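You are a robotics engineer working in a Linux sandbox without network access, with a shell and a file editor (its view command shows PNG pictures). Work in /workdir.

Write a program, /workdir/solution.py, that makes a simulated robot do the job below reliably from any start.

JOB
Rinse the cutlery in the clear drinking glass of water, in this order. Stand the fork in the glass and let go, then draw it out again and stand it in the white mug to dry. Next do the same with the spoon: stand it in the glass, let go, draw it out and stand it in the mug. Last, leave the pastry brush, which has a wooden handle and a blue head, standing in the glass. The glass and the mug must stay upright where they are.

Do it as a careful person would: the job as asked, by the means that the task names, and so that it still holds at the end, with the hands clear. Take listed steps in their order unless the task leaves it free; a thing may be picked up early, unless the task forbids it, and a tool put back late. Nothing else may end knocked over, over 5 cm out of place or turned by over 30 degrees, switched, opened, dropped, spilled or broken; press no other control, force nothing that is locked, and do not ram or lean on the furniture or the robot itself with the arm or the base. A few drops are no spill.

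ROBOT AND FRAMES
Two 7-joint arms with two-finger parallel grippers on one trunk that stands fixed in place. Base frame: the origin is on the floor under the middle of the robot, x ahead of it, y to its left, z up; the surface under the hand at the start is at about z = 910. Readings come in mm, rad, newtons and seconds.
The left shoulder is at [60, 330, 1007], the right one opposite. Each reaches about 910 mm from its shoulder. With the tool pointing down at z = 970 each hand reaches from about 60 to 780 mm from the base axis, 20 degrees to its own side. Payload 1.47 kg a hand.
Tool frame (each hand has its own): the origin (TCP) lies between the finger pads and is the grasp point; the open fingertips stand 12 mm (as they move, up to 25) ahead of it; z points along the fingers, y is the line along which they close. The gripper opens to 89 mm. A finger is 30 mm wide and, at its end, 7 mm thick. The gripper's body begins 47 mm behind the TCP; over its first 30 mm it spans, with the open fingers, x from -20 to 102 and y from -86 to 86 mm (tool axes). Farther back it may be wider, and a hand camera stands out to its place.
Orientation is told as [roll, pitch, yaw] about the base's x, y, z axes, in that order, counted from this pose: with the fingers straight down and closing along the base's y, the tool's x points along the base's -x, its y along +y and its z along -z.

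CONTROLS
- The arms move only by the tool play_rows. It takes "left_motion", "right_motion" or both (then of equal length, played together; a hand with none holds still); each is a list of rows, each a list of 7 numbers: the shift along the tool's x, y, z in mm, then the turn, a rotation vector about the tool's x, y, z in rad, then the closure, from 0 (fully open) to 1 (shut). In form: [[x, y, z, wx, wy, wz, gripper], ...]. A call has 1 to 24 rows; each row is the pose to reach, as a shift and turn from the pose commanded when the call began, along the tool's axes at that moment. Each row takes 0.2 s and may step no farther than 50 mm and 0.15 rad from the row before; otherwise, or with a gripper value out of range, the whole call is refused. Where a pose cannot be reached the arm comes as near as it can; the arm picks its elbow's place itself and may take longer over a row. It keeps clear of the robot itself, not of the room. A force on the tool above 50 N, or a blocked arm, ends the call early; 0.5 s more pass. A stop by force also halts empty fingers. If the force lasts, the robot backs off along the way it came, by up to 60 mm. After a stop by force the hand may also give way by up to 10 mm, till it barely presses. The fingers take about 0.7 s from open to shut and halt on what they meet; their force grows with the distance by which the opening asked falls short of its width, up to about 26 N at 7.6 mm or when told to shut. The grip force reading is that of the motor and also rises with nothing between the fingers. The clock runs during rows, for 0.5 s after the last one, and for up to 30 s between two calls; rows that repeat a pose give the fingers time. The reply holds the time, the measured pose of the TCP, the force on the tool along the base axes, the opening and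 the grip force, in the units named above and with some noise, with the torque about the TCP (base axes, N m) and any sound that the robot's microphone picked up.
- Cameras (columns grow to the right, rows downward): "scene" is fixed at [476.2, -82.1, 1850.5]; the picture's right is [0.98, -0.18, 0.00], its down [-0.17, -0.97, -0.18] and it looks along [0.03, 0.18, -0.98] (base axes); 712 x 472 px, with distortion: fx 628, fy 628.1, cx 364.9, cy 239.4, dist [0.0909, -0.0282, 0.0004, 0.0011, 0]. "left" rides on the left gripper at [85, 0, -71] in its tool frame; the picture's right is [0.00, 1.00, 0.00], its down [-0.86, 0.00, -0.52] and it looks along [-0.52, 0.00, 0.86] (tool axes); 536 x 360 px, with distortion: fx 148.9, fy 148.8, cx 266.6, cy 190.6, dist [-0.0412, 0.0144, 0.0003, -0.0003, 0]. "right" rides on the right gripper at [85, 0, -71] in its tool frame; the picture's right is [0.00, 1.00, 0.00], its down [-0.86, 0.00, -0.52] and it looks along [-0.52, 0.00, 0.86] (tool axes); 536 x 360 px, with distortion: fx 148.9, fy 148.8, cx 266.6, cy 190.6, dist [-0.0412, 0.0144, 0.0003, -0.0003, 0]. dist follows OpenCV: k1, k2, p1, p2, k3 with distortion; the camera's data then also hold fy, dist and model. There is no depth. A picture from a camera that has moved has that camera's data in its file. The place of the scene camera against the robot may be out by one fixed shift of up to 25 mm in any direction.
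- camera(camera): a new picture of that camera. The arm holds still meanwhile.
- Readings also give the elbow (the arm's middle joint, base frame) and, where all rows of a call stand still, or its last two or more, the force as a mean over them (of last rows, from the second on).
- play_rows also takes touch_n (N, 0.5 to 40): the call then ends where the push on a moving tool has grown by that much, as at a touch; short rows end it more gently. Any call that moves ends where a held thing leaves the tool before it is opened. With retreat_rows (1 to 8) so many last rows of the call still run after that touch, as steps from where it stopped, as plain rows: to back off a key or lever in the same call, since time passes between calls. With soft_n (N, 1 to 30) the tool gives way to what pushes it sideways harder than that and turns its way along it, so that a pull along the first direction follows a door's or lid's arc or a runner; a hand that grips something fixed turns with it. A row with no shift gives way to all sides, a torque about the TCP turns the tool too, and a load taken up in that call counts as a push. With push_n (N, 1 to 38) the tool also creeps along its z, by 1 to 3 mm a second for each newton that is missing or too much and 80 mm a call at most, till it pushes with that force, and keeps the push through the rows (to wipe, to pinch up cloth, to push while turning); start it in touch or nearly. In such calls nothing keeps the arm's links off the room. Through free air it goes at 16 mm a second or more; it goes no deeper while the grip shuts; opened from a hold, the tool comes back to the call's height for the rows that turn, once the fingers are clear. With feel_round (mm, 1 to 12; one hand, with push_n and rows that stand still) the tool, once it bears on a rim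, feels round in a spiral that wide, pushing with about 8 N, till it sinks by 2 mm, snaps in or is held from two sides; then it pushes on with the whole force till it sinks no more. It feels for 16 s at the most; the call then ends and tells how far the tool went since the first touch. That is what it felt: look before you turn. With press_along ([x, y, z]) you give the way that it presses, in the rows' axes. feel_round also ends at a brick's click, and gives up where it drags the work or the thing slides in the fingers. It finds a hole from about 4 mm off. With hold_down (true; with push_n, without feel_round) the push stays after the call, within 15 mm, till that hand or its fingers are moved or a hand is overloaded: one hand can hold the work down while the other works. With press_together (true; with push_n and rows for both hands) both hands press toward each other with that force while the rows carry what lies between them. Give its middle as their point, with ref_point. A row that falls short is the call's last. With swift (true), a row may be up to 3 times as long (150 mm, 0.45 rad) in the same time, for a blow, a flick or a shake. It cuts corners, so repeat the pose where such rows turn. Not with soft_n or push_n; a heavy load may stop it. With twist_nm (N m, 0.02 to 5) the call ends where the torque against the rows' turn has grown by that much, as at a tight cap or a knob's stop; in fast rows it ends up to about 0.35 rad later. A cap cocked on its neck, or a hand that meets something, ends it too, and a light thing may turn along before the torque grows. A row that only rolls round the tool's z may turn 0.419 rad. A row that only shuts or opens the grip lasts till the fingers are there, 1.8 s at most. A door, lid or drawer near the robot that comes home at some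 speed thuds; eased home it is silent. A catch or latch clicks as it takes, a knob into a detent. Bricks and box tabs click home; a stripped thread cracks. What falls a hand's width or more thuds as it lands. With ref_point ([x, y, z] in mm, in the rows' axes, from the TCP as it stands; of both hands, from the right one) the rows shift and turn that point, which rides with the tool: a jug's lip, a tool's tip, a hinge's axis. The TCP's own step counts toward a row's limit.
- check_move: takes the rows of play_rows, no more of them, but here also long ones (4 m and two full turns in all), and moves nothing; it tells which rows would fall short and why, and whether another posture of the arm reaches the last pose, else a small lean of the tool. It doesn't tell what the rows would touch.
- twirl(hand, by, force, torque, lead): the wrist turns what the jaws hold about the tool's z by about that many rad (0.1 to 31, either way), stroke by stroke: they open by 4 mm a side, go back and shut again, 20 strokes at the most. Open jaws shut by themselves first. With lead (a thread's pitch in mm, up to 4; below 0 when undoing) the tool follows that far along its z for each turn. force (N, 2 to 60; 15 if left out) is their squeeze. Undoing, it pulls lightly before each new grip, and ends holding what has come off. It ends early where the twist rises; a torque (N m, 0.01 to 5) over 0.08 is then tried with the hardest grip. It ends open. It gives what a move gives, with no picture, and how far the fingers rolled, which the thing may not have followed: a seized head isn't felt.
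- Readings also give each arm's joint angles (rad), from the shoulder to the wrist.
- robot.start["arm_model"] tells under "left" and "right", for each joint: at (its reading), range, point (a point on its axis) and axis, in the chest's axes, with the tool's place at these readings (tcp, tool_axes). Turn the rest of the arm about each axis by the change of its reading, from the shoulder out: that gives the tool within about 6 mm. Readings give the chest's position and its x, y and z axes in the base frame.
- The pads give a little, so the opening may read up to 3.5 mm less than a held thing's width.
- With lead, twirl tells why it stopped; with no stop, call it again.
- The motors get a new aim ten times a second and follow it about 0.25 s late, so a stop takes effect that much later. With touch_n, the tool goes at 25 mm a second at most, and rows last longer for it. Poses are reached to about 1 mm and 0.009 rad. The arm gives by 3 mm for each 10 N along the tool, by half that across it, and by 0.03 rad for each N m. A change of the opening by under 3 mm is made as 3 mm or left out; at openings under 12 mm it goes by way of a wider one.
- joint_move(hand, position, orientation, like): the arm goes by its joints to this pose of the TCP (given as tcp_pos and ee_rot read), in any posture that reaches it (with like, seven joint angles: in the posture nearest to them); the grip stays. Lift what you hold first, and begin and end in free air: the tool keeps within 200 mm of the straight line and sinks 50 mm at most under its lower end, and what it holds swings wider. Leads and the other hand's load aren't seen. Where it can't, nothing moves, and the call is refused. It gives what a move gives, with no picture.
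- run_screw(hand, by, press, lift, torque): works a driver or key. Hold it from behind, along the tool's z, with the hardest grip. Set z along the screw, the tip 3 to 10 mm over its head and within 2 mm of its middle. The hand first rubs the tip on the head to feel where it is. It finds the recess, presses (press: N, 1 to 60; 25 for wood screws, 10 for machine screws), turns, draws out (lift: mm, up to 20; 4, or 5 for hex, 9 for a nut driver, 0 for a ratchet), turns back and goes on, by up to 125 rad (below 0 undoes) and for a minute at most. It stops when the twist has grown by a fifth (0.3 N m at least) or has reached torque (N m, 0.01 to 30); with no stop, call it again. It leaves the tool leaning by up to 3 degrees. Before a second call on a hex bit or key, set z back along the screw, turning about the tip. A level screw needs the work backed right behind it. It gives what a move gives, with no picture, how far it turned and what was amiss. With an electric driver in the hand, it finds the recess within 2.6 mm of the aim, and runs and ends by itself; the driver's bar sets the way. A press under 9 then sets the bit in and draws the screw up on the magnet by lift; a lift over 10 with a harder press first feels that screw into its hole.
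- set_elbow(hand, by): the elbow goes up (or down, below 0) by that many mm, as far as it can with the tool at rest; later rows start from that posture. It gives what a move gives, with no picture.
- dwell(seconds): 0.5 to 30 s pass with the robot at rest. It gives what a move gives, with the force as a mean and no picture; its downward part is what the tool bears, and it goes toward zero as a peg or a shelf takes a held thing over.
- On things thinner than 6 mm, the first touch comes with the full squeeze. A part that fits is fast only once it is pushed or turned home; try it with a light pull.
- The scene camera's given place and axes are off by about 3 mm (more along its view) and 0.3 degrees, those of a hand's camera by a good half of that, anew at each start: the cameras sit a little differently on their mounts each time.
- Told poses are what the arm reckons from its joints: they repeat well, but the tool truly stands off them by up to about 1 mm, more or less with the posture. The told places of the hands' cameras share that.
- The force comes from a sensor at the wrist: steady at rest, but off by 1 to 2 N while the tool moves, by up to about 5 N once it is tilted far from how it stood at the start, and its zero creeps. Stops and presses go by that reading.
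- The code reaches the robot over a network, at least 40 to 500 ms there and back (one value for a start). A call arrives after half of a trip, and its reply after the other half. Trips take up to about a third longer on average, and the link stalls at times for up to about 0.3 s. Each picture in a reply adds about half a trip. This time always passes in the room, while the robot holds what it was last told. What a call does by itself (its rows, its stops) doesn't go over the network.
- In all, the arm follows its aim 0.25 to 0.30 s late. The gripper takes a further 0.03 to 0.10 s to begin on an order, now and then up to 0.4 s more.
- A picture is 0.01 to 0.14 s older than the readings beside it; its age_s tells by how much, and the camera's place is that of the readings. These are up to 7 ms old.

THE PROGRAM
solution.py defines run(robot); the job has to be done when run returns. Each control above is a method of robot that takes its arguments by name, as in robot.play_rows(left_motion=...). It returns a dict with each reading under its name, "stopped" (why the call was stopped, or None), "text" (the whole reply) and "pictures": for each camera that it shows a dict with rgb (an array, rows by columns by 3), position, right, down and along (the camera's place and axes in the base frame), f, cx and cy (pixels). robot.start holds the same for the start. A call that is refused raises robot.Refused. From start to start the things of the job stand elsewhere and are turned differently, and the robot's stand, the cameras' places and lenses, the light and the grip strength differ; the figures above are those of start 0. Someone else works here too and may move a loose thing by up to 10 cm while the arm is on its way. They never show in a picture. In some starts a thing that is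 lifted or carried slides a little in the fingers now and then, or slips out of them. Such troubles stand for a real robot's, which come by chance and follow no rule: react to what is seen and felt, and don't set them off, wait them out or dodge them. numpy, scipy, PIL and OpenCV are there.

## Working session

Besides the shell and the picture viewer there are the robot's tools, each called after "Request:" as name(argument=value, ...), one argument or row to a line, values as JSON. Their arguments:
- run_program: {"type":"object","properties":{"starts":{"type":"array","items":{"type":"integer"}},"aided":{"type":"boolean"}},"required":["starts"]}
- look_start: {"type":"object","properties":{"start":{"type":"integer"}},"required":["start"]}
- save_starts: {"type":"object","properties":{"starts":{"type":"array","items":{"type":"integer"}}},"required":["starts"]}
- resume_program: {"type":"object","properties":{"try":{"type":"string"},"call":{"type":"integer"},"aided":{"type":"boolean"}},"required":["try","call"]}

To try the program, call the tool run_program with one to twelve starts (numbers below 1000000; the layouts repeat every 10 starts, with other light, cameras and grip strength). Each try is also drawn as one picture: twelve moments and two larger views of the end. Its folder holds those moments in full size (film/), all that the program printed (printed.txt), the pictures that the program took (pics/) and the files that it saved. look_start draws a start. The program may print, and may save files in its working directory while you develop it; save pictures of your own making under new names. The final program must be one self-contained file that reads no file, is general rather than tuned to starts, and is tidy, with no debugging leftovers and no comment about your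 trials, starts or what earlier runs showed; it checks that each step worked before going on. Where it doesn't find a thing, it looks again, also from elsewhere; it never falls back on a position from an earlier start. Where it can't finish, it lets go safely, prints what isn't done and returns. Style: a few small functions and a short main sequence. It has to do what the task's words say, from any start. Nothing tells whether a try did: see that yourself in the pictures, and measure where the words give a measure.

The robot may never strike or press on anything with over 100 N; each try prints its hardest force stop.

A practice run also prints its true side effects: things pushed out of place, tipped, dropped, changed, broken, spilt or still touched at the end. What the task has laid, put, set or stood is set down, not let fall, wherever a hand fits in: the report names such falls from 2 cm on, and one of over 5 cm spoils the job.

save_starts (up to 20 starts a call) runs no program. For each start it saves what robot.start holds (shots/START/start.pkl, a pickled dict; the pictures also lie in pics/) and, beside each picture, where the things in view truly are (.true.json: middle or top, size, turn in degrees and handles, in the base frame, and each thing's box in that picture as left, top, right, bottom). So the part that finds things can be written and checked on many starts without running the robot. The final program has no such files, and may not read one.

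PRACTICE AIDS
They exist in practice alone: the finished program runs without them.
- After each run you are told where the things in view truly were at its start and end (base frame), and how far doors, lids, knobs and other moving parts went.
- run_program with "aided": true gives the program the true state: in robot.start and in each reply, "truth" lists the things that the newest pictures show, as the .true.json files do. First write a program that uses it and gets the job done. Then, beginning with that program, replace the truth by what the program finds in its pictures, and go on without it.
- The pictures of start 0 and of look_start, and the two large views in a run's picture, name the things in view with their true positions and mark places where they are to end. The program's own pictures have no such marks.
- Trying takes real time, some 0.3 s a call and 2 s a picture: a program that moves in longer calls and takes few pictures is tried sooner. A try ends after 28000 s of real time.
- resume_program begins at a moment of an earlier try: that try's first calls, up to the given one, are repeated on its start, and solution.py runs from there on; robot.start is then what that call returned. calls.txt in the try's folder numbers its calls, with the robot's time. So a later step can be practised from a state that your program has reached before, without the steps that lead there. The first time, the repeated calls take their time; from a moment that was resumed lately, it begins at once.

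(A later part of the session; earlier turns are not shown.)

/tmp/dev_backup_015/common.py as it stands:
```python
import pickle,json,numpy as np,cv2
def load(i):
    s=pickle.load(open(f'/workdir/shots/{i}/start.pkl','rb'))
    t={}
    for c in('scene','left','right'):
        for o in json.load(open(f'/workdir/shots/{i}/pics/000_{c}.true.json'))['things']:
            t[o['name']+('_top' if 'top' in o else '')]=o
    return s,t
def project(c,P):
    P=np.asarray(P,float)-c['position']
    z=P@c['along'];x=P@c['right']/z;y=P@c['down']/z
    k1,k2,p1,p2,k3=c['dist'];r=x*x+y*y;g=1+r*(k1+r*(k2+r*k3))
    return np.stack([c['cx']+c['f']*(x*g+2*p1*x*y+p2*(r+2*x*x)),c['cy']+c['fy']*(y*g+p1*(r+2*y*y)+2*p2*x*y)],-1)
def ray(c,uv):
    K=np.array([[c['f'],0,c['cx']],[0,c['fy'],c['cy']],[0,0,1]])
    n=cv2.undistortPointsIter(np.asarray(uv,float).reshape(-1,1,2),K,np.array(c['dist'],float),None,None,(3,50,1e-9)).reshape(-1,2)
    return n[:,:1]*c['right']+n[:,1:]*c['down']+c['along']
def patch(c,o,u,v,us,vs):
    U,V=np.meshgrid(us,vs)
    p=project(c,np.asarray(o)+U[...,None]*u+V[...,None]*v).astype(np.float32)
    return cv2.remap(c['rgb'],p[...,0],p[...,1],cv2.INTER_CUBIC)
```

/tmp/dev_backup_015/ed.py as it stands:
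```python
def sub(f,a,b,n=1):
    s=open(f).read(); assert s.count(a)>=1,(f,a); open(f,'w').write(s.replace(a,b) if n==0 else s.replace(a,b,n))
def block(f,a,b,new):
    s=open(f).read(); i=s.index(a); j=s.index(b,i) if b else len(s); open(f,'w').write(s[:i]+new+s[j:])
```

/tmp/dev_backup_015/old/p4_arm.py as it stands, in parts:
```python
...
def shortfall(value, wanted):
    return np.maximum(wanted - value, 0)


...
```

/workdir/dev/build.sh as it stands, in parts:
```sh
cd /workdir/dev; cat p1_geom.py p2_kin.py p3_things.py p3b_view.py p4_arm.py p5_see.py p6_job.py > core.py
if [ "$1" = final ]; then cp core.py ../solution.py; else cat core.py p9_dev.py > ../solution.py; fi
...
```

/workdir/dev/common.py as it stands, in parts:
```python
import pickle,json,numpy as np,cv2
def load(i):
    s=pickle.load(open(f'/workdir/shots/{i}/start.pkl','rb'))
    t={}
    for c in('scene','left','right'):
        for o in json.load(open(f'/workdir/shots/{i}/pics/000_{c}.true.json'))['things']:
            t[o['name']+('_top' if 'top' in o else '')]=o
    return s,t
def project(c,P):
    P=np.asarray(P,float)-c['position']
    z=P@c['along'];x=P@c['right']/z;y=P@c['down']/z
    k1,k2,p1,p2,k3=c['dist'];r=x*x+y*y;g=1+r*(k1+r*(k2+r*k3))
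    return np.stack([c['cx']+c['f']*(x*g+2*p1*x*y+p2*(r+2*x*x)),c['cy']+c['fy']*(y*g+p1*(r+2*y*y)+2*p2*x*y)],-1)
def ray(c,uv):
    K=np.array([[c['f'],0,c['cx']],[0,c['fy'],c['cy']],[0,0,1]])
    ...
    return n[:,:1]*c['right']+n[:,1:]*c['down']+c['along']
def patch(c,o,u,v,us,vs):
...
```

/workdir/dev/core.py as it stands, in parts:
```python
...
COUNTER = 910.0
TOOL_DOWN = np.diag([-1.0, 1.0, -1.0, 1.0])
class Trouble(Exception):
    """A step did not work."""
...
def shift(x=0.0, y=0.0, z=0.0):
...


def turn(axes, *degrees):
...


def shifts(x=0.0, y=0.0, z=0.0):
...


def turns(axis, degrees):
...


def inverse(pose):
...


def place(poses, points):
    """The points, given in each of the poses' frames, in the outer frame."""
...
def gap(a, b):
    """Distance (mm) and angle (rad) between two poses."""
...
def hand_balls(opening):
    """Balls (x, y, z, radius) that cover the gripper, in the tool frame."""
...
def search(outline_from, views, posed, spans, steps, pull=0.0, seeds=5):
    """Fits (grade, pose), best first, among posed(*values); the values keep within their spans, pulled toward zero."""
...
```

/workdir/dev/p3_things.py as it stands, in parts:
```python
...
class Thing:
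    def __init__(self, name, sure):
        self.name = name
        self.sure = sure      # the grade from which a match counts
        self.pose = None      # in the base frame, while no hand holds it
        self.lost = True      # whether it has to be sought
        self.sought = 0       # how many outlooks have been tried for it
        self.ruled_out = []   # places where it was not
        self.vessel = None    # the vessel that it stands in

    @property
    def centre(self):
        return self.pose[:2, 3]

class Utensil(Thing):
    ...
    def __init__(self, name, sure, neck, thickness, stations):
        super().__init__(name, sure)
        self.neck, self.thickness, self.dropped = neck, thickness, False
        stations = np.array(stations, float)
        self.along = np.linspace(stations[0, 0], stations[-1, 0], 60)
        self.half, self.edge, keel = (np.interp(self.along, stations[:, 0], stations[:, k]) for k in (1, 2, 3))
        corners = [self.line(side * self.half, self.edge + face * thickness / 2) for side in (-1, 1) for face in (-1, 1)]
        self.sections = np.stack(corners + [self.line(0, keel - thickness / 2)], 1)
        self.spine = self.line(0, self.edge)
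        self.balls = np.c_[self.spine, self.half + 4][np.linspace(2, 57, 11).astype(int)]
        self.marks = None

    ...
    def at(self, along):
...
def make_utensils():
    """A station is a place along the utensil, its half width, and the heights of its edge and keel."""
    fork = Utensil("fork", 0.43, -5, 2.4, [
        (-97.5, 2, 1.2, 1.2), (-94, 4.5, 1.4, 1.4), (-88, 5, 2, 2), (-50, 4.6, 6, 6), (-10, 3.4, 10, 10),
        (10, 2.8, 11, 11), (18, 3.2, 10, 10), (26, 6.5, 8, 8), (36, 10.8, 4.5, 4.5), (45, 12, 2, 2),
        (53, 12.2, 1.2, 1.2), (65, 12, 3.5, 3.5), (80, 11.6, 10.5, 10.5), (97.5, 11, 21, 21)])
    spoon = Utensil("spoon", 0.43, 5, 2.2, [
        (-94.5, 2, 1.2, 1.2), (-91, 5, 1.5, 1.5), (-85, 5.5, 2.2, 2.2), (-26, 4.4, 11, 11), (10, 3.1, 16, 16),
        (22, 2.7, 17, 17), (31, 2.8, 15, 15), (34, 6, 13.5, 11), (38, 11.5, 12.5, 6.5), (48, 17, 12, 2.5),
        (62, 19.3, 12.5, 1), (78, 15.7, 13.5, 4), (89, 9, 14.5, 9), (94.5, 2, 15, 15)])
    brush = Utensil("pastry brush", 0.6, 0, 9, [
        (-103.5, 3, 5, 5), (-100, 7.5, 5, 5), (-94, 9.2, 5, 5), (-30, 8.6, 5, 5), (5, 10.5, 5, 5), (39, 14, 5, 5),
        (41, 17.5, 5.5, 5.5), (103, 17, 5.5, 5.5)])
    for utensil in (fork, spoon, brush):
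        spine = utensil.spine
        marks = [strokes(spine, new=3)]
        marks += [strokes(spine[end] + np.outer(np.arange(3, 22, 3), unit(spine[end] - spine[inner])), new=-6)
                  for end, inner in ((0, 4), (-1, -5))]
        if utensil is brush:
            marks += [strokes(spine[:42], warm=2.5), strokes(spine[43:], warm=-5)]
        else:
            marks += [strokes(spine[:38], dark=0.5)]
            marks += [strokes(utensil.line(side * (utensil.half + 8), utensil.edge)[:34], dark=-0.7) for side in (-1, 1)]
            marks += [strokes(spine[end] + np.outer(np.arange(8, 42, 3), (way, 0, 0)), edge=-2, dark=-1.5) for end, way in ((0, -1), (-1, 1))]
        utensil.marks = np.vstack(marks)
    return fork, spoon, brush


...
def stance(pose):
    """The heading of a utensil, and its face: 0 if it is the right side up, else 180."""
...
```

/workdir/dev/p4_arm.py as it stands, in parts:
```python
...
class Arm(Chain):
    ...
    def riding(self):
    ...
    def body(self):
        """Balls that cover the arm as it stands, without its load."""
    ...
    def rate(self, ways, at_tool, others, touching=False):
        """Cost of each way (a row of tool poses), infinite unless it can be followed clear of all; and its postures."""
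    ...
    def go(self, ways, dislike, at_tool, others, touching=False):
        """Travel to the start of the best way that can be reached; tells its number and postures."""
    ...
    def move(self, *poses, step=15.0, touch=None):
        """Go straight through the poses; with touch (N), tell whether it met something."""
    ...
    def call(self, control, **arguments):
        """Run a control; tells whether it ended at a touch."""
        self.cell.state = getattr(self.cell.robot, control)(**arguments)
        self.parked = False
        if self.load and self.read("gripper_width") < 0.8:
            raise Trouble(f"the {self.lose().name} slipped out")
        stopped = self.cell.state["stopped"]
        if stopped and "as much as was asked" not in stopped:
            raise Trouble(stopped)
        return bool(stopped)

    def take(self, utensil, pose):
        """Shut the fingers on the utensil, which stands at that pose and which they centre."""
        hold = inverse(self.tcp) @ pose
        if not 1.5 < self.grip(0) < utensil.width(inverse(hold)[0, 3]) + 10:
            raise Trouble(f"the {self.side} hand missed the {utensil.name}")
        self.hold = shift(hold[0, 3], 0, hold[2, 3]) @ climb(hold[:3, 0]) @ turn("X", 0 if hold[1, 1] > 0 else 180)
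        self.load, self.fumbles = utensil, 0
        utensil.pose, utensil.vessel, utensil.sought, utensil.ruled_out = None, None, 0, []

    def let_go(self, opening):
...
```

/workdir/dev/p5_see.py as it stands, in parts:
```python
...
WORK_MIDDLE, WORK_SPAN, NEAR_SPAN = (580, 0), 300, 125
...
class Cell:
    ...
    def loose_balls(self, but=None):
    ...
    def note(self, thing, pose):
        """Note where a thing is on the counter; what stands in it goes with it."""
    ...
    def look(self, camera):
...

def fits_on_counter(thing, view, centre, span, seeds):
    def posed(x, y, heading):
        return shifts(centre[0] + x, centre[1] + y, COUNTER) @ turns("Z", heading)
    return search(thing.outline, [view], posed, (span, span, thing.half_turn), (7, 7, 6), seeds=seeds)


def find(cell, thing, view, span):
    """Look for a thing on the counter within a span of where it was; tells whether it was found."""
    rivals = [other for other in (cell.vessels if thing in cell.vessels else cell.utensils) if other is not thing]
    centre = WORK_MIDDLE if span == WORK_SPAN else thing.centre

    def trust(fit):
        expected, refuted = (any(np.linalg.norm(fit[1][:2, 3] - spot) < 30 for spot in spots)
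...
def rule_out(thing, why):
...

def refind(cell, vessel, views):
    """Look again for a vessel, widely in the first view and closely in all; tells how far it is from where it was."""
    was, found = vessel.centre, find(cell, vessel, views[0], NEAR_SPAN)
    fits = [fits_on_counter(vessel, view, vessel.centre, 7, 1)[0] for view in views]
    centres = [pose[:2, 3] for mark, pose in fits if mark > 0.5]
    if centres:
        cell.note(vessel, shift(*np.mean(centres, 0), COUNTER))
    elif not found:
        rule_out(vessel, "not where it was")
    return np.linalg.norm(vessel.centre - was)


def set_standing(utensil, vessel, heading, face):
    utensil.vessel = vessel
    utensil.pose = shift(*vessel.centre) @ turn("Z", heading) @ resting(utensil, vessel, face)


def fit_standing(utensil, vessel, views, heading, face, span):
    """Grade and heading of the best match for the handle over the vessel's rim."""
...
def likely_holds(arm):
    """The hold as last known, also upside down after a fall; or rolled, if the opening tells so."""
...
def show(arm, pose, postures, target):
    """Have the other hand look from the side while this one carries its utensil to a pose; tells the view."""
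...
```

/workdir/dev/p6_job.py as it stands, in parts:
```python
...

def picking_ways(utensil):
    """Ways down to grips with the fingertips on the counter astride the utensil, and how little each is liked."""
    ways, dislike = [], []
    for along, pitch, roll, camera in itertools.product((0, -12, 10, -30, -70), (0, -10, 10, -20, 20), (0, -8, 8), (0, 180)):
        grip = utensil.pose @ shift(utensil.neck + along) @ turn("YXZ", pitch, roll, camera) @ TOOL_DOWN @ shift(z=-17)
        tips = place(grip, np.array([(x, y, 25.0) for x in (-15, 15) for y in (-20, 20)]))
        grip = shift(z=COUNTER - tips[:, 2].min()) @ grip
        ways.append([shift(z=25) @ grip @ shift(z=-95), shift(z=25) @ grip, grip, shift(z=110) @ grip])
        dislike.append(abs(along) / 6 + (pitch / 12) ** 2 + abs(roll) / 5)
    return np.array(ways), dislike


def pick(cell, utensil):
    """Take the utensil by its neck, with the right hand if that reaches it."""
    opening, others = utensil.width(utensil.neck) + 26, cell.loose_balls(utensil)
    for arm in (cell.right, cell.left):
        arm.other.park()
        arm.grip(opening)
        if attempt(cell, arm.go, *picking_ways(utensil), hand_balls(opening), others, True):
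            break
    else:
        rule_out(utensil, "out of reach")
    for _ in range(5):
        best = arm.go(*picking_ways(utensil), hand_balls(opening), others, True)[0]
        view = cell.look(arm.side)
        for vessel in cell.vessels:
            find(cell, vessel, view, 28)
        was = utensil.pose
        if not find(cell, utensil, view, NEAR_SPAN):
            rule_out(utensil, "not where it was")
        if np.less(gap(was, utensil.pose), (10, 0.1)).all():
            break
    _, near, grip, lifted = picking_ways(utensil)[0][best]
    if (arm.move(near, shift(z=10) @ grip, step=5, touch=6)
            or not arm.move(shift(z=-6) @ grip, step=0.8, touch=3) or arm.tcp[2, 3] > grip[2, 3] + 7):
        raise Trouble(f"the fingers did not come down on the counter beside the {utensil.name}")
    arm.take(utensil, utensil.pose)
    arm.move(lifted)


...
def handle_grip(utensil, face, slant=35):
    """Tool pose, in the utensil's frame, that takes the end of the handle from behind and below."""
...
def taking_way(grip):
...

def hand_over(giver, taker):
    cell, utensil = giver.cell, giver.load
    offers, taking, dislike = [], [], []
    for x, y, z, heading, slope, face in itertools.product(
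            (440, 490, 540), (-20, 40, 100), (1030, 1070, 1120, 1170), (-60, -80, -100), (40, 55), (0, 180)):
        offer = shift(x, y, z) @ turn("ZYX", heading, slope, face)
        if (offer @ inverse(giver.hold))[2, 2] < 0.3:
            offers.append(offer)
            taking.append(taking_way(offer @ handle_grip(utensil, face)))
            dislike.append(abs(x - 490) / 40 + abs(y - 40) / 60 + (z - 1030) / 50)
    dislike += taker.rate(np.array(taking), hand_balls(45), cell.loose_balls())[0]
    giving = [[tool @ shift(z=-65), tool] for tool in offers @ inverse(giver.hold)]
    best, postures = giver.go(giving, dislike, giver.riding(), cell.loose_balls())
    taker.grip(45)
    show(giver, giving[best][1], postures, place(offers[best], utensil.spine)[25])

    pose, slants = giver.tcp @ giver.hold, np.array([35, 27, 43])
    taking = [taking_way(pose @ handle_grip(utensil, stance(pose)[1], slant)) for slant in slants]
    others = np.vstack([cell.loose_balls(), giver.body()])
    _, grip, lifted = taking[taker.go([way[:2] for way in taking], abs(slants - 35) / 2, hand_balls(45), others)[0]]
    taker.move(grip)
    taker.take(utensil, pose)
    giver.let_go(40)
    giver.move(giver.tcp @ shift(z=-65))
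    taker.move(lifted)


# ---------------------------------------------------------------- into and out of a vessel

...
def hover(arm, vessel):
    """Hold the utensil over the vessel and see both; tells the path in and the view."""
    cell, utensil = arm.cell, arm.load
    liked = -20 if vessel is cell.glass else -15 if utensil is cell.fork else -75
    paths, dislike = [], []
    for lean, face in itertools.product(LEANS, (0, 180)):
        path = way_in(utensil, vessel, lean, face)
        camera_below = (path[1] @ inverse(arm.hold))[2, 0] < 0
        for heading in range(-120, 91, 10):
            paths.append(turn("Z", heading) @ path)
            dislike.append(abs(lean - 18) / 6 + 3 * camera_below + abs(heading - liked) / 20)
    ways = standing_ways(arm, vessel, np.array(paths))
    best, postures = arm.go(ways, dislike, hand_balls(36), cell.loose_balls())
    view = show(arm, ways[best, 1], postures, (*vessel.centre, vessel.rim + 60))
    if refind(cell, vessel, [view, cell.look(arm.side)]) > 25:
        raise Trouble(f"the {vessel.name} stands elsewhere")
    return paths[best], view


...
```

```bash
cd /workdir/runs; for s in 79 70; do echo == $s; sed -n '/^draw_out .*fork/,/^pick/p' 017_start$s/debug.txt | cut -c1-220; done; cat ../dev/v6.py; cat ../dev/data.py
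```

```text
== 79
draw_out ['left', 'fork'] call 84 t 133
    go right 0 of 2 [ 310. -330. 1190.] q [-0.3 -1.  -0.   2.2  0.3  1.6 -0.8] calls 6 cpu 0.3
    go left 1 of 3 [ 543.  288. 1091.] q [-0.1 -0.3 -0.1  2.4  1.4  1.  -1.9] calls 1 cpu 0.0
    take left 11.2 [-0.9 -0.6  2.4]
stand ['left', 'mug'] call 95 t 153
    go left 55 of 132 [ 692.  -64. 1200.] q [ 0.4  0.4  0.3  1.3 -0.8  0.7  0.9] calls 10 cpu 0.6
    go right 220 of 432 [ 551.  -85. 1055.] q [ 0.3 -0.1  0.5  2.5 -2.3  1.   2.6] calls 6 cpu 0.5
    hold left fork 17 grade [0.47] w 11.2 eye [ -80.  -56. -256.] change [[-17.0, -3.0], [-16.0, -15.0]] err [[-16.0, -2.0, -5.0], [-16.0, -2.0, -16.0]] prior err [[0.0, -2.0, -1.0], [0.0, -2.0, -1.0]]
    find mug [17] 125 True grade 0.83 rivals [0.09] [810. -74.] err [10.  2.] cpu 0.1
    refind mug [0.83, 0.24] moved 12 err [10.  3.]
  TROUBLE the way into the mug is not clear call 115
stand ['left', 'mug'] call 115 t 179
    go left 99 of 132 [ 690.  -52. 1178.] q [ 0.4  0.3  0.2  1.5 -1.2  0.5  1.3] calls 3 cpu 0.6
    go right 236 of 432 [ 557. -118. 1055.] q [ 0.8 -0.2 -0.3  2.6 -2.7  0.9  2.8] calls 3 cpu 0.4
    hold left fork 20 grade [0.48] w 11.2 eye [-164. -113. -217.] change [[11.0, 0.0], [9.0, 14.0]] err [[-5.0, -1.0, -4.0], [-6.0, -0.0, -2.0]] prior err [[-16.0, -1.0, -4.0], [-16.0, -0.0, -16.0]]
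    find mug [20] 125 True grade 0.82 rivals [0.13] [809. -72.] err [9. 4.] cpu 0.1
    refind mug [0.82, 0.15] moved 1 err [10.  4.]
    touch left {'step': 0.8, 'touch': 2.5} left [-0.2  0.4 29.8] [-0.5  0.6  1. ]
    find mug [22] 125 False grade 0.40 rivals []  err  cpu 0.1
    refind mug [0.4, 0.66] moved 6 err [2. 0.]
    find mug [24] 125 False grade 0.37 rivals []  err  cpu 0.1
    refind mug [0.37, 0.76] moved 2 err [2. 0.]
    standing fork 24 20 grade 0.48 heading -10 -> -12 err (array([[ 2., -0.,  0.]]), -10)
pick ['', 'spoon'] call 135 t 206
== 70
draw_out ['left', 'fork'] call 126 t 206
    go right 0 of 2 [ 310. -330. 1190.] q [-0.3 -1.  -0.   2.2  0.3  1.5 -0.8] calls 6 cpu 0.3
    go left 1 of 3 [ 506.  260. 1091.] q [-0.2 -0.6  0.2  2.6  1.7  0.5 -1.7] calls 1 cpu 0.0
    take left 11.1 [-0.5 -0.8  0.2]
stand ['left', 'mug'] call 137 t 226
    go left 56 of 132 [ 705.   16. 1199.] q [ 0.7  0.3 -0.1  1.4 -0.7  0.7  0.9] calls 6 cpu 0.6
    go right 236 of 432 [ 569.  -29. 1055.] q [ 0.3  0.   0.4  2.4 -2.5  1.   2.7] calls 6 cpu 0.4
    hold left fork 23 grade [0.51] w 11.1 eye [ -98.  -59. -265.] change [[-7.0, 3.0], [-6.0, -4.0]] err [[-9.0, -1.0, 1.0], [-9.0, -1.0, -5.0]] prior err [[-2.0, -1.0, -2.0], [-2.0, -1.0, -1.0]]
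    find mug [23] 125 True grade 0.73 rivals [0.08] [828.  18.] err [8. 1.] cpu 0.1
    refind mug [0.73, 0.37] moved 7 err [8. 1.]
  TROUBLE the way into the mug is not clear call 153
stand ['left', 'mug'] call 153 t 248
    go left 100 of 132 [ 696.   18. 1182.] q [ 0.7  0.2 -0.2  1.6 -1.   0.5  1.3] calls 3 cpu 0.5
    go right 172 of 432 [ 605.  147. 1055.] q [ 1.4  1.1 -0.8  1.  -1.   1.3  1.9] calls 7 cpu 0.5
    hold left fork 26 grade [0.5] w 11.1 eye [-140.  167. -200.] change [[7.0, -1.0], [6.0, 6.0]] err [[-1.0, -1.0, 0.0], [-1.0, -3.0, 1.0]] prior err [[-9.0, -1.0, 1.0], [-8.0, -3.0, -5.0]]
    find mug [26] 125 True grade 0.82 rivals [0.12] [829.  10.] err [ 9. -7.] cpu 0.1
    refind mug [0.82, 0.25] moved 8 err [ 9. -7.]
    touch left {'step': 0.8, 'touch': 2.5} left [-0.2 -0.6 26.9] [-0.6 -0.2  0.6]
    find mug [28] 125 True grade 0.67 rivals [0.09] [833.  10.] err [ 6. -5.] cpu 0.1
    refind mug [0.67, 0.69] moved 3 err [ 3. -2.]
    find mug [30] 125 True grade 0.71 rivals [0.08] [836.  12.] err [ 9. -2.] cpu 0.1
    refind mug [0.66, 0.77] moved 2 err [ 5. -1.]
    standing fork 30 20 grade 0.62 heading -0 -> 10 err (array([[ 3., -1.,  2.]]), 0)
pick ['', 'spoon'] call 177 t 284
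from data import *
import sys
def vw(l): return View(l['picture'],l['arms'])
V={v.name:v for v in make_vessels()}
def tv(l,n):
    k={'glass':'tumbler','mug':'mug'}[n]; t=l['truth']
    return np.array(t[k+'_top']['top'][:2]) if k+'_top' in t else np.array(t[k]['centre'][:2])
ims=[]
for spec in sys.argv[2:]:
    st,name,n=spec.split(':'); n=int(n); L=pickle.load(open('/workdir/runs/%s_start%s/log.pkl'%(sys.argv[1],st),'rb')); ves=V[name]
    for k in (n,n+1):
        v=vw(L[k]); P=shift(*tv(L[k],name),910); px=v.pixels(P[None],ves.rings[:60,:3])[0]; c=px.mean(); r=45
        x0=int(np.clip(c.real-r,0,536-2*r)); y0=int(np.clip(c.imag-r,0,360-2*r))
        im=L[k]['picture']['rgb'].astype(float); im=im*(150/np.median(im[y0:y0+2*r,x0:x0+2*r])); im[...,2]+=60*(1-v.maps[0][...,6])
        im=cv2.resize(np.uint8(im.clip(0,255))[y0:y0+2*r,x0:x0+2*r],None,fx=3.5,fy=3.5,interpolation=cv2.INTER_CUBIC)
        for p in px[::5]: cv2.circle(im,(int((p.real-x0+.5)*3.5),int((p.imag-y0+.5)*3.5)),1,(255,0,0),-1)
        g=search(ves.outline,[v],lambda x,y:shifts(x,y,0)@P,(7,7),(4,4),seeds=2)[0]
        cv2.putText(im,'%s %d %s %.2f %s'%(st,k,L[k]['camera'][0],g[0],(g[1]-P)[:2,3].round(0)),(3,14),0,.5,(255,255,0),1); ims.append(im)
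tile(ims,6)
import pickle,glob,numpy as np,cv2
from common import *
np.set_printoptions(suppress=True,precision=2,linewidth=170)
M={}; exec(open('/workdir/dev/core.py').read(),M); globals().update({k:v for k,v in M.items() if not k.startswith('__')})
def logs(pat='006_start*'):
    for d in sorted(glob.glob('/workdir/runs/'+pat)):
        yield d.split('/')[-1], pickle.load(open(d+'/log.pkl','rb'))
def true_pose(o, near):
    c = [shift(*o['centre']) @ turn('ZYX', o['yaw'], s * t, r) @ shift(z=-o['size'][2] / 2) for s in (1, -1) for t, r in ((o['tilt'], 0), (180 - o['tilt'], 180))]
    return min(c, key=lambda p: gap(p, near)[1])
def tile(ims,nc,name='/tmp/s.png'):
    h=max(i.shape[0] for i in ims); w=max(i.shape[1] for i in ims)
    ims=[np.pad(i,((0,h-i.shape[0]),(0,w-i.shape[1]),(0,0))) for i in ims]
    while len(ims)%nc: ims.append(ims[0]*0)
    cv2.imwrite(name,np.vstack([np.hstack(ims[i:i+nc]) for i in range(0,len(ims),nc)])[...,::-1])
def draw(pic,items,scale=2,box=None):
    v=View(pic); im=cv2.resize(pic['rgb'],None,fx=scale,fy=scale,interpolation=cv2.INTER_CUBIC)
    for th,pose,col in items:
        o=th.outline(place(inverse(pose),v.eye[None])[0]); o=o[o[:,6]>0] if hasattr(th,'spine') else o[:60]
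        for p in v.pixels(pose[None],o[:,:3])[0]: cv2.circle(im,(int((p.real+.5)*scale),int((p.imag+.5)*scale)),0 if scale<3 else 1,col,-1)
    return im if box is None else im[box[1]*scale:box[3]*scale,box[0]*scale:box[2]*scale]
```

```bash
cd /workdir/dev; OMP_NUM_THREADS=1 python3 v6.py 017 79:mug:17 79:mug:20 79:mug:22 70:mug:23 70:mug:26 70:mug:28 70:glass:12 70:glass:15 74:mug:35; cat t23.py
```

```text
from data import *
import sys
def vw(l): return View(l['picture'],l['arms'])
V={v.name:v for v in make_vessels()}
def tv(l,n):
    k={'glass':'tumbler','mug':'mug'}[n]; t=l['truth']
    return np.array(t[k+'_top']['top'][:2]) if k+'_top' in t else np.array(t[k]['centre'][:2]) if n=='glass' and k in t else None
R=[]
for name,L in logs(sys.argv[1]):
    for n,l in enumerate(L):
        for c in l['calls']:
            if c[0]=='find' and c[1] in V and len(c[2])==2 and l['step']=='stand':
                ves=V[c[1]]; t=tv(L[c[2][1]],c[1])
                if t is None: continue
                row=[]
                for k in sorted(c[2],key=lambda k:L[k]['camera']!='right'):
                    v=vw(L[k]); f=fits_on_counter(ves,v,t,125,8); d=np.array([np.linalg.norm(p[:2,3]-t) for g,p in f])
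                    near=fits_on_counter(ves,v,t,14,2)[0]; e=near[1][:2,3]-t; w=t-v.eye[:2]; rise=np.degrees(np.arctan2(v.eye[2]-1003,np.linalg.norm(w))); w/=np.linalg.norm(w)
                    row+=[near[0],max([g for (g,p),x in zip(f,d) if x>15]+[0]),e@w,e@[-w[1],w[0]],*e,rise]
                R.append((name[-2:],n,c[1],*row))
pickle.dump(R,open('/tmp/R.pkl','wb'))
for name in V:
    A=np.array([r[3:] for r in R if r[2]==name]); print(name,len(A))
    for lab,B in (('helper',A[:,:7]),('own',A[:,7:])):
        print(' ',lab,'grade',np.quantile(B[:,0],[0,.05,.25,.5]),'false',np.quantile(B[:,1],[.5,.95,1]),'margin min',(B[:,0]-B[:,1]).min().round(2))
        B=B[B[:,0]>.5]; print('     n',len(B),'along',B[:,2].mean().round(1),B[:,2].std().round(1),'side',B[:,3].mean().round(1),B[:,3].std().round(1),'max',np.abs(B[:,2:4]).max(0))
    B=A[(A[:,7]>.5)]; m=(B[:,4:6]+B[:,11:13])/2; print('  mean of both rms',np.sqrt((m**2).sum(1).mean()).round(1),'helper rms',np.sqrt((B[:,4:6]**2).sum(1).mean()).round(1),'own',np.sqrt((B[:,11:13]**2).sum(1).mean()).round(1))
print([(r[:3],round(r[3],2),round(r[4],2)) for r in R if r[3]<.52])
```

View /tmp/s.png

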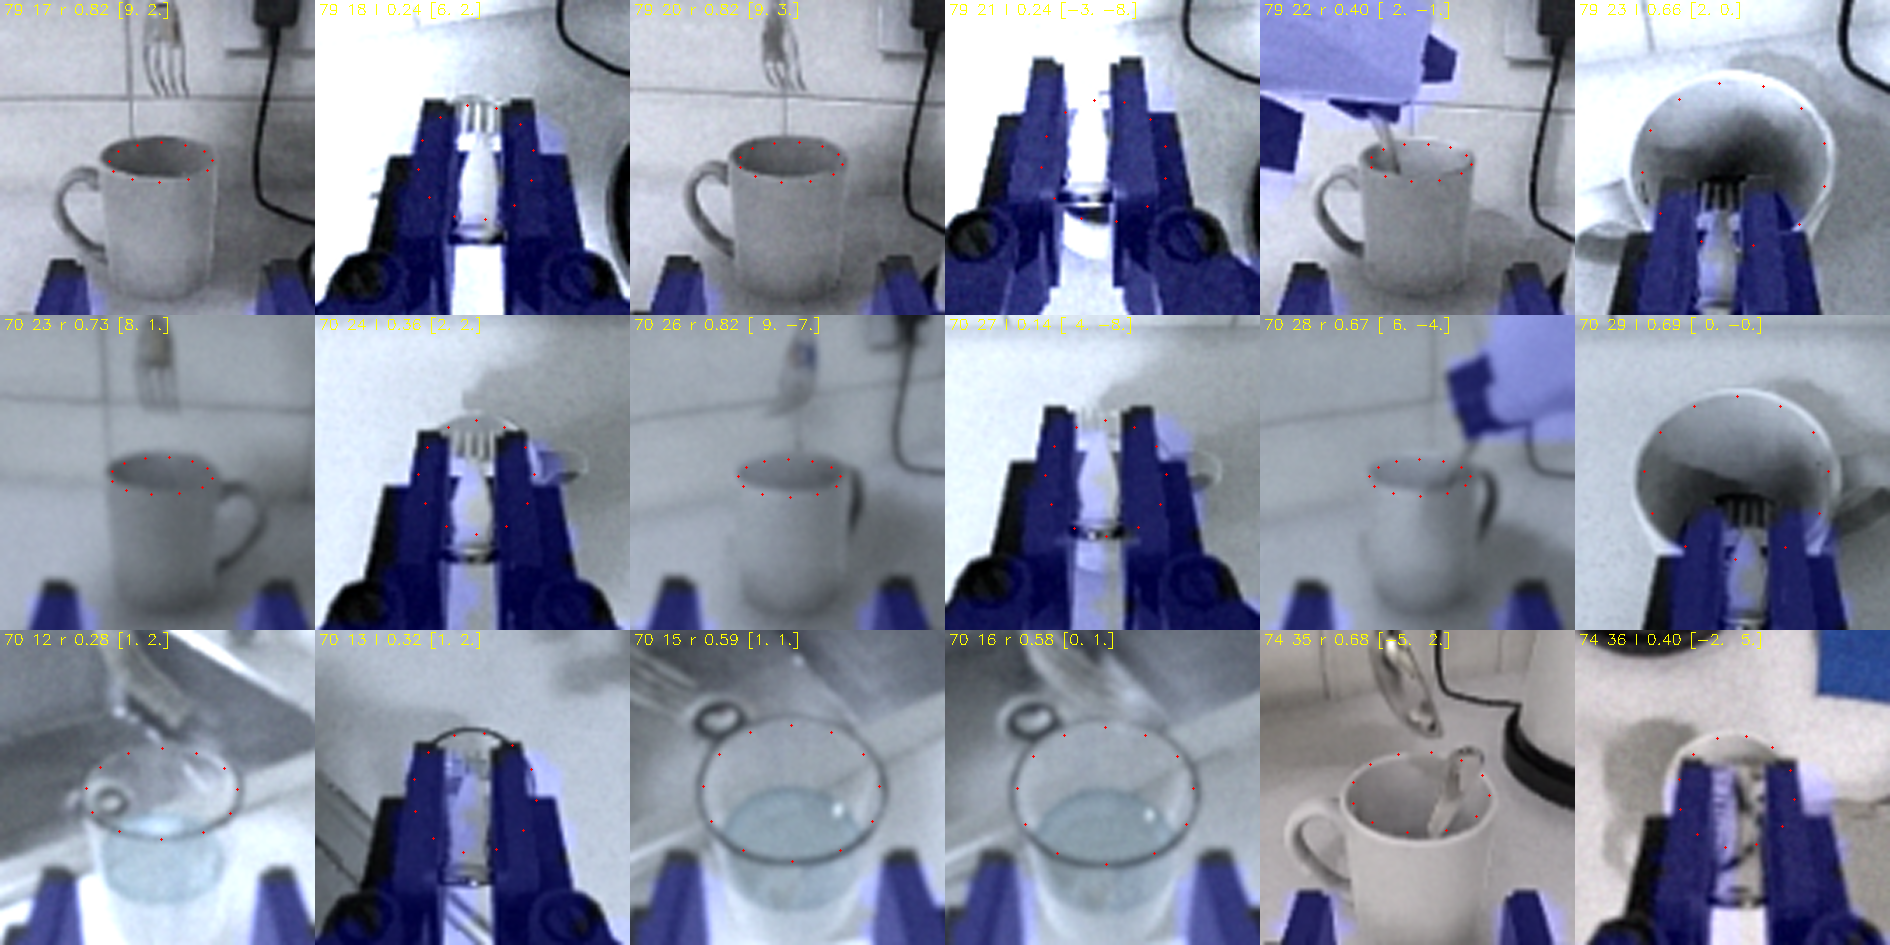

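```bash
cd /workdir/runs; grep -h TROUBLE 01[67]_start*/debug.txt | sed 's/ call.*//' | sort | uniq -c | sort -rn; grep -B6 "fell short" 01[67]_start*/debug.txt | cut -c1-200; grep -B8 "no clear way" 016_start66/debug.txt | cut -c1-200; cat ../dev/ed.py; cat ../dev/fake.py
```

```text
     12   TROUBLE the right arm has no clear way
      9   TROUBLE the pastry brush is not where it was
      7   TROUBLE the spoon is not where it was
      6   TROUBLE the fork does not show well in the left hand
      5   TROUBLE the spoon has slid in the left hand
      5   TROUBLE the pastry brush slipped out
      5   TROUBLE the left arm has no clear way
      4   TROUBLE the glass is not where it was
      3   TROUBLE the fork is not where it was
      2   TROUBLE the way into the mug is not clear
      2   TROUBLE the spoon does not show in the glass
      2   TROUBLE the right hand missed the fork
      2   TROUBLE the pastry brush has slid in the right hand
      2   TROUBLE the mug stands elsewhere
      2   TROUBLE the fork slipped out
      1   TROUBLE the spoon slipped out
      1   TROUBLE the spoon is not to be seen
      1   TROUBLE the pastry brush is not to be seen
      1   TROUBLE the fork has slid in the left hand
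      1   TROUBLE the fork does not show in the mug
      1   TROUBLE stopped in row 1 (right hand): the held thing left the tool; the commanded pose is now the measured one
    take right 8.1 [ 0.  -0.3  0.2]
hand_over ['right', 'left'] call 41 t 76
    go right 98 of 216 [ 499.  -12. 1102.] q [ 0.3  0.1  0.1  1.8  0.7  1.3 -1.6] calls 3 cpu 0.6
    go left 121 of 228 [ 372.   14. 1060.] q [ 1.8 -0.2 -0.4  2.4 -1.4  1.5  2.2] calls 6 cpu 0.1
    hold right fork 10 grade [0.5] w 8.1 eye [ -78. -164.  106.] change [[1.0, -1.0], [1.0, 1.0]] err [[2.0, -1.0, -1.0], [2.0, -1.0, 1.0]] prior err [[1.0, -1.0, 0.0], [1.0, -1.0, 0.0]]
    SWING FAILED left [ 1.2  -0.89 -0.61  2.67 -0.32  2.17  1.06] [ 1.42 -0.82 -0.54  2.7  -0.38  2.2   1.37]
    SWING FAILED left [ 1.18 -0.73 -0.49  2.59 -0.19  2.17  1.04] [ 1.42 -0.82 -0.54  2.7  -0.38  2.2   1.37]
    SWING FAILED left [ 1.08 -0.86 -0.5   2.71 -0.2   2.23  0.68] [ 1.42 -0.82 -0.54  2.7  -0.38  2.2   1.37]
  TROUBLE the left arm has no clear way call 60
def sub(f,a,b,n=1):
    s=open(f).read(); assert s.count(a)>=1,(f,a); open(f,'w').write(s.replace(a,b) if n==0 else s.replace(a,b,n))
def block(f,a,b,new):
    s=open(f).read(); i=s.index(a); j=s.index(b,i) if b else len(s); open(f,'w').write(s[:i]+new+s[j:])
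# kinematic stand-in for the robot, to check the planning offline
import sys,time,json,pickle,numpy as np,os
from common import load
src=open('/workdir/solution.py').read(); M={}; exec(src,M)
class Fake:
    class Refused(Exception): pass
    def __init__(s,i):
        s.start,t=load(i); s.truth=list(t.values()); s.C={h:M['Chain'](s.start['arm_model'][h],s.start['chest position']) for h in('left','right')}
        s.q={h:np.array(s.start[h+'_joint angles']) for h in s.C}; s.w={h:89 for h in s.C}; s.n=0
    def st(s,stop=None):
        r={'stopped':stop,'clock':0,'truth':s.truth,'pictures':s.start['pictures']}; s.n+=1
        for h in s.C:
            T=s.C[h].pose(s.q[h]); r[h+'_tcp_pos']=T[:3,3].round(1); r[h+'_ee_rot']=M['Rotation'].from_matrix((T@M['TOOL_DOWN'])[:3,:3]).as_euler('xyz'); r[h+'_joint angles']=s.q[h]; r[h+'_gripper_width']=max(s.w[h],9); r[h+'_force']=np.zeros(3)
        return r
    def camera(s,camera): return s.st()
    def joint_move(s,hand,position,orientation,like): s.q[hand]=np.array(like); return s.st()
    def play_rows(s,left_motion=None,right_motion=None,touch_n=None):
        h='left' if left_motion else 'right'; rows=np.array(left_motion or right_motion); T=s.C[h].pose(s.q[h]); hit=touch_n and touch_n<4
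        assert np.linalg.norm(np.diff(np.vstack([np.zeros(3),rows[:,3:6]]),axis=0),axis=1).max()<0.15
        for r in rows[:len(rows)*2//3 if hit else None]:
            D=M['shift'](*r[:3]); D[:3,:3]=M['Rotation'].from_rotvec(r[3:6]).as_matrix(); s.q[h]=s.C[h].solve((T@D)[None],s.q[h][None],8)[0][0]; s.w[h]=89*(1-r[6])
        return s.st('as much as was asked' if hit else None)
def find(cell,thing,views,span):
    if thing.pose is None or thing.lost:
        t=M['truth_of'](thing)
        thing.pose=M['shift'](*t,910) if isinstance(thing,M['Vessel']) else M['shift'](*t['centre'][:2],910)@M['turn']('Z',t['yaw'])
        if JIT: thing.pose=M['shift'](*JIT(thing))@thing.pose
    thing.lost=False; return True
JIT=None
M['fits_on_counter']=lambda *a:[(0,None)]; M['CTX']['fits']=[]; M['find']=find; EYES=[]; M['see_hold']=lambda a,v:EYES.append((a.load.name[0]+a.side[0],M['place'](M['inverse'](a.tcp@a.hold)@a.other.tcp,np.array([[85,0,-71.]]))[0],M['stance'](a.tcp@a.hold)[0])); M['fit_standing']=lambda *a:(1,a[3])
class V:
    def __init__(s,*a):pass
    def since(s,*b): return s
M['View']=V
if __name__=='__main__':
  os.chdir('/tmp')
  for i in map(int,sys.argv[1:]):
    t=time.time(); f=Fake(i); print('== start',i,end=' '); M['TEXT'].clear(); M['LOG'].clear(); M['TRUTH'].clear(); M['run'](f); print('calls',f.n,'cpu',round(time.time()-t,1),'no route',sum('NO ROUTE' in l for l in M['TEXT']))
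    print('   ',' | '.join('%s h%.0f %.1f %.1f %.0f'%(n,h,abs(e[0])/np.linalg.norm(e),abs(e[2])/np.linalg.norm(e),np.linalg.norm(e)) for n,e,h in EYES)); EYES.clear()
    os.system(f'cp debug.txt debug{i}.txt')
```

```bash
cd /workdir/runs; cat 016_start67/printed.txt | tail -12 | cut -c1-150; echo; cat 017_start74/printed.txt | tail -22 | cut -c1-150; tail -30 017_start74/debug.txt | cut -c1-160; grep -n "TROUBLE\|SWING\|NO ROUTE" 016_start67/debug.txt | cut -c1-150 | head -30
```

```text
the spoon is not where it was
the spoon is not where it was
the spoon is not where it was
the spoon is not where it was
the spoon is not where it was
the spoon is not to be seen
the spoon is not where it was
the right arm has no clear way
the spoon is not where it was
not done: spoon into glass
not done: spoon into mug
not done: pastry brush into glass

the fork slipped out
the right arm fell short
the pastry brush slipped out
the pastry brush is not where it was
the pastry brush is not where it was
the pastry brush is not where it was
the pastry brush is not to be seen
the pastry brush is not where it was
the pastry brush is not where it was
the pastry brush is not where it was
the pastry brush is not where it was
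the pastry brush is not where it was
the pastry brush is not where it was
not done: pastry brush into glass
    go right 0 of 2 [ 310. -330. 1190.] q [-0.3 -1.  -0.   2.2  0.3  1.6 -0.8] calls 2 cpu 0.0
    find pastry brush [96] 300 False grade 0.59 rivals []  err  cpu 2.7
    go left 17 of 20 [ 427.  320. 1219.] q [-0.4 -0.3 -0.   1.8  0.6  1.8 -1.6] calls 2 cpu 0.0
    find pastry brush [97] 300 True grade 0.75 rivals [0.42, 0.41] [366. -74.] err (array([13., -3.]), -3) cpu 2.6
pick ['', 'pastry brush'] call 530 t 916
    go left 1 of 2 [ 310.  330. 1190.] q [-0.3 -0.9 -0.   2.2  0.4  1.6 -1.1] calls 2 cpu 0.0
    go right 1 of 150 [ 366.  -74. 1055.] q [ 0.7 -0.3  0.   2.1  0.   1.3  1.5] calls 6 cpu 0.5
    go right 7 of 150 [ 352.  -61. 1056.] q [ 0.8 -0.3 -0.   2.1 -0.2  1.4  1.7] calls 1 cpu 0.2
    find glass [98] 28 False grade 0.00 rivals []  err  cpu 0.0
    find mug [98] 28 True grade 0.52 rivals [0.24] [571. -36.] err [-7.  1.] cpu 0.1
    find pastry brush [98] 125 False grade 0.42 rivals []  err  cpu 0.4
  TROUBLE the pastry brush is not where it was call 541
seek ['', 'pastry brush'] call 541 t 935
    go right 7 of 20 [ 534.  -70. 1219.] q [ 0.7 -0.1 -0.   1.7 -0.4  1.1  0.7] calls 2 cpu 0.0
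    find pastry brush [99] 300 False grade 0.63 rivals []  err  cpu 2.2
    go right 0 of 2 [ 310. -330. 1190.] q [-0.3 -1.  -0.   2.2  0.3  1.6 -0.8] calls 6 cpu 0.3
    find pastry brush [100] 300 False grade 0.58 rivals []  err  cpu 2.2
    find pastry brush [101] 300 False grade 0.59 rivals []  err  cpu 2.3
    go left 12 of 20 [ 558.  242. 1167.] q [-0.  -0.3 -0.   2.1  0.8  0.9 -1.2] calls 2 cpu 0.0
    find pastry brush [102] 300 True grade 0.77 rivals [0.35, 0.32] [359. -70.] err (array([ 5., -4.]), -6) cpu 2.8
pick ['', 'pastry brush'] call 555 t 957
    go left 0 of 2 [ 310.  330. 1190.] q [-0.3 -1.  -0.   2.2  0.3  1.6 -0.8] calls 3 cpu 0.0
    go right 0 of 150 [ 359.  -70. 1055.] q [ 0.7 -0.3  0.   2.1  0.   1.3 -1.6] calls 5 cpu 0.6
    go right 0 of 150 [ 359.  -70. 1055.] q [ 0.7 -0.3  0.   2.1  0.   1.3 -1.6] calls 1 cpu 0.3
    find glass [103] 28 False grade 0.27 rivals []  err  cpu 0.0
    find mug [103] 28 True grade 0.66 rivals [0.3] [571. -38.] err [-7. -1.] cpu 0.1
    find pastry brush [103] 125 False grade 0.52 rivals []  err  cpu 0.5
  TROUBLE the pastry brush is not where it was call 566
    go right 0 of 2 [ 310. -330. 1190.] q [-0.3 -1.  -0.   2.2  0.3  1.6 -0.8] calls 5 cpu 0.3
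END calls 571 cpu 194
47:    NO ROUTE right
48:    NO ROUTE right
49:  TROUBLE the right arm has no clear way call 100
52:    NO ROUTE right
53:    SWING FAILED right [ 0.12 -0.24 -0.01  1.94  0.93  0.74 -1.16] [ 0.17 -0.26  0.01  2.09  0.99  0.25 -1.2 ]
54:    SWING FAILED right [ 0.12 -0.24 -0.01  1.94  0.93  0.74 -1.16] [ 0.18 -0.07 -0.12  1.84  1.12  0.6  -1.28]
55:    SWING FAILED right [ 0.12 -0.24 -0.01  1.94  0.93  0.74 -1.16] [ 0.37 -0.05 -0.39  1.82  1.24  0.88 -1.55]
56:  TROUBLE the right arm has no clear way call 121
61:  TROUBLE the fork does not show well in the left hand call 130
66:  TROUBLE the fork does not show well in the left hand call 143
71:  TROUBLE the fork does not show well in the left hand call 153
90:    NO ROUTE left
95:  TROUBLE the fork does not show well in the left hand call 236
100:  TROUBLE the fork does not show well in the left hand call 254
139:  TROUBLE the spoon does not show in the glass call 350
146:  TROUBLE the glass is not where it was call 391
168:  TROUBLE the spoon is not where it was call 447
177:  TROUBLE the spoon is not where it was call 461
197:  TROUBLE the spoon is not where it was call 495
213:  TROUBLE the spoon is not where it was call 519
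226:  TROUBLE the spoon is not where it was call 541
255:  TROUBLE the spoon is not to be seen call 610
271:  TROUBLE the spoon is not where it was call 633
284:  TROUBLE the right arm has no clear way call 656
291:  TROUBLE the spoon is not where it was call 673
```

```bash
cd /workdir/dev; cp -r /workdir/dev /tmp/dev_backup_017; python3 - <<'E'
from ed import *
# lies on the counter
sub('p3_things.py','''        self.vessel = None    # the vessel that it stands in

''','''        self.vessel = None    # the vessel that it stands in
        self.dropped = False  # whether it may have turned over
        self.sides = [np.eye(4)]   # its poses on the counter, the usual one first

''')
sub('p3_things.py','''        self.neck, self.thickness, self.dropped = neck, thickness, False
''','''        self.neck, self.thickness = neck, thickness
''')
sub('p3_things.py','''    for utensil in (fork, spoon, brush):
''','''    brush.sides.append(shift(z=15) @ turn("XY", 0, -3.5) @ turn("X", 90) @ shift(z=-5))
    for utensil in (fork, spoon, brush):
''')
sub('p3_things.py','''turn("XY", 0, -3.5) @ turn("X", 90)''','''turn("YX", -3.5, 90)''')
block('p5_see.py','def fits_on_counter','def find(','''def fits_on_counter(thing, view, centre, span, seeds):
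    """Fits (grade, pose), best first; a thing that has fallen may lie on any of its sides."""
    fits = []
    for side in thing.sides if thing.dropped else thing.sides[:1]:
        def posed(x, y, heading):
            return shifts(centre[0] + x, centre[1] + y, COUNTER) @ turns("Z", heading) @ side

        fits += search(thing.outline, [view], posed, (span, span, thing.half_turn), (7, 7, 6), seeds=seeds)
    return sorted(fits, key=lambda fit: -fit[0])


''')
block('p5_see.py','def refind','def set_standing','''def refind(cell, vessel, views):
    """Look again for a vessel, widely in the first view and closely in all; tells how far it is from where it was."""
    was, found = vessel.centre, find(cell, vessel, views[0], NEAR_SPAN)
    centres, weights = [], []
    for view in views:
        mark, pose = fits_on_counter(vessel, view, vessel.centre, 7, 1)[0]
        if mark > 0.5:
            ray = view.eye - (*vessel.centre, vessel.rim)
            centres.append(pose[:2, 3])
            weights.append((ray[2] / (ray @ ray)) ** 2)   # near and steep views are the exact ones
    if centres:
        cell.note(vessel, shift(*np.average(centres, 0, weights), COUNTER))
    elif not found:
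        rule_out(vessel, "not where it was")
    return np.linalg.norm(vessel.centre - was)


''')
block('p6_job.py','def picking_ways','def pick(','''def picking_ways(utensil):
    """Ways down to grips with the fingertips on the counter astride the utensil, and how little each is liked."""
    ways, dislike = [], []
    course = shift(*utensil.centre) @ turn("Z", stance(utensil.pose)[0])
    for along, pitch, roll, camera in itertools.product((0, -12, 10, -30, -70), (0, -10, 10, -20, 20), (0, -8, 8), (0, 180)):
        grip = course @ shift(utensil.neck + along) @ turn("YXZ", pitch, roll, camera) @ TOOL_DOWN @ shift(z=-17)
        tips = place(grip, np.array([(x, y, 25.0) for x in (-15, 15) for y in (-20, 20)]))
        grip = shift(z=COUNTER - tips[:, 2].min()) @ grip
        ways.append([shift(z=25) @ grip @ shift(z=-95), shift(z=25) @ grip, grip, shift(z=110) @ grip])
        bite = utensil.at(utensil.neck + along)[2] + 30 * np.sin(np.radians(min(pitch, 0)))
        dislike.append(abs(along) / 6 + (pitch / 12) ** 2 + abs(roll) / 5 + 2 * shortfall(bite, 4))
    return np.array(ways), dislike


''')
sub('p6_job.py','''    view = show(arm, ways[best, 1], postures, (*vessel.centre, vessel.rim + 60))
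    if refind(cell, vessel, [view, cell.look(arm.side)]) > 25:
''','''    own = cell.look(arm.side)
    view = show(arm, ways[best, 1], postures, (*vessel.centre, vessel.rim + 60))
    if refind(cell, vessel, [view, own]) > 25:
''')
block('p6_job.py','def hand_over','# ---------------------------------------------------------------- into','''def offer(giver, taker):
    """Hold the utensil out, handle up, and have the taker look at it; tells the grip that the taker is to have."""
    cell, utensil = giver.cell, giver.load
    giver.hold = likely_holds(giver)[0]
    rolls = [(0, 0), (180, 180)] if abs(giver.hold[1, 1]) > 0.7 else itertools.product((90, 270), (0, 180))
    offers, taking, dislike = [], [], []
    for x, y, z, heading, slope, (roll, face) in itertools.product(
            (440, 490, 540), (-20, 40, 100), (1030, 1070, 1120, 1170), (-60, -80, -100), (40, 55), rolls):
        pose = shift(x, y, z) @ turn("ZYX", heading, slope, roll)
        if (pose @ inverse(giver.hold))[2, 2] < 0.3:
            offers.append(pose)
            taking.append(taking_way(pose @ handle_grip(utensil, face)))
            dislike.append(abs(x - 490) / 40 + abs(y - 40) / 60 + (z - 1030) / 50)
    dislike += taker.rate(np.array(taking), hand_balls(45), cell.loose_balls())[0]
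    giving = [[tool @ shift(z=-65), tool] for tool in offers @ inverse(giver.hold)]
    best, postures = giver.go(giving, dislike, giver.riding(), cell.loose_balls())
    taker.grip(45)
    show(giver, giving[best][1], postures, place(offers[best], utensil.spine)[25])
    return taking[best][1]


def hand_over(giver, taker):
    cell, utensil = giver.cell, giver.load
    planned = offer(giver, taker)
    pose, slants = giver.tcp @ giver.hold, np.array([35, 27, 43])
    face = min((0, 180), key=lambda face: gap(pose @ handle_grip(utensil, face), planned)[1])
    taking = [taking_way(pose @ handle_grip(utensil, face, slant)) for slant in slants]
    others = np.vstack([cell.loose_balls(), giver.body()])
    _, grip, lifted = taking[taker.go([way[:2] for way in taking], abs(slants - 35) / 2, hand_balls(45), others)[0]]
    taker.move(grip)
    taker.take(utensil, pose)
    giver.let_go(40)
    giver.move(giver.tcp @ shift(z=-65))
    taker.move(lifted)


''')
block('p4_arm.py','        stopped = self.cell.state["stopped"]','    def take(','''        stopped = self.cell.state["stopped"] or ""
        touched = "as much as was asked" in stopped
        if stopped and not touched and "left the tool" not in stopped:
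            raise Trouble(stopped)
        return touched

''')
E
grep -n "dropped" p[1-6]*.py
```

```text
p3_things.py:19:        self.dropped = False  # whether it may have turned over
p4_arm.py:246:        utensil.lost = utensil.dropped = True
p5_see.py:45:    for side in thing.sides if thing.dropped else thing.sides[:1]:
p5_see.py:119:    return [hold, hold @ shift(z=utensil.edge.max()) @ turn("X", 180)] if utensil.dropped else [hold]
p5_see.py:136:    arm.hold, utensil.dropped = hold, False
p6_job.py:61:    utensil.pose, utensil.dropped = shift(*pose[:2, 3], COUNTER) @ turn("Z", stance(pose)[0]), True
p6_job.py:205:    elif utensil.dropped:
```

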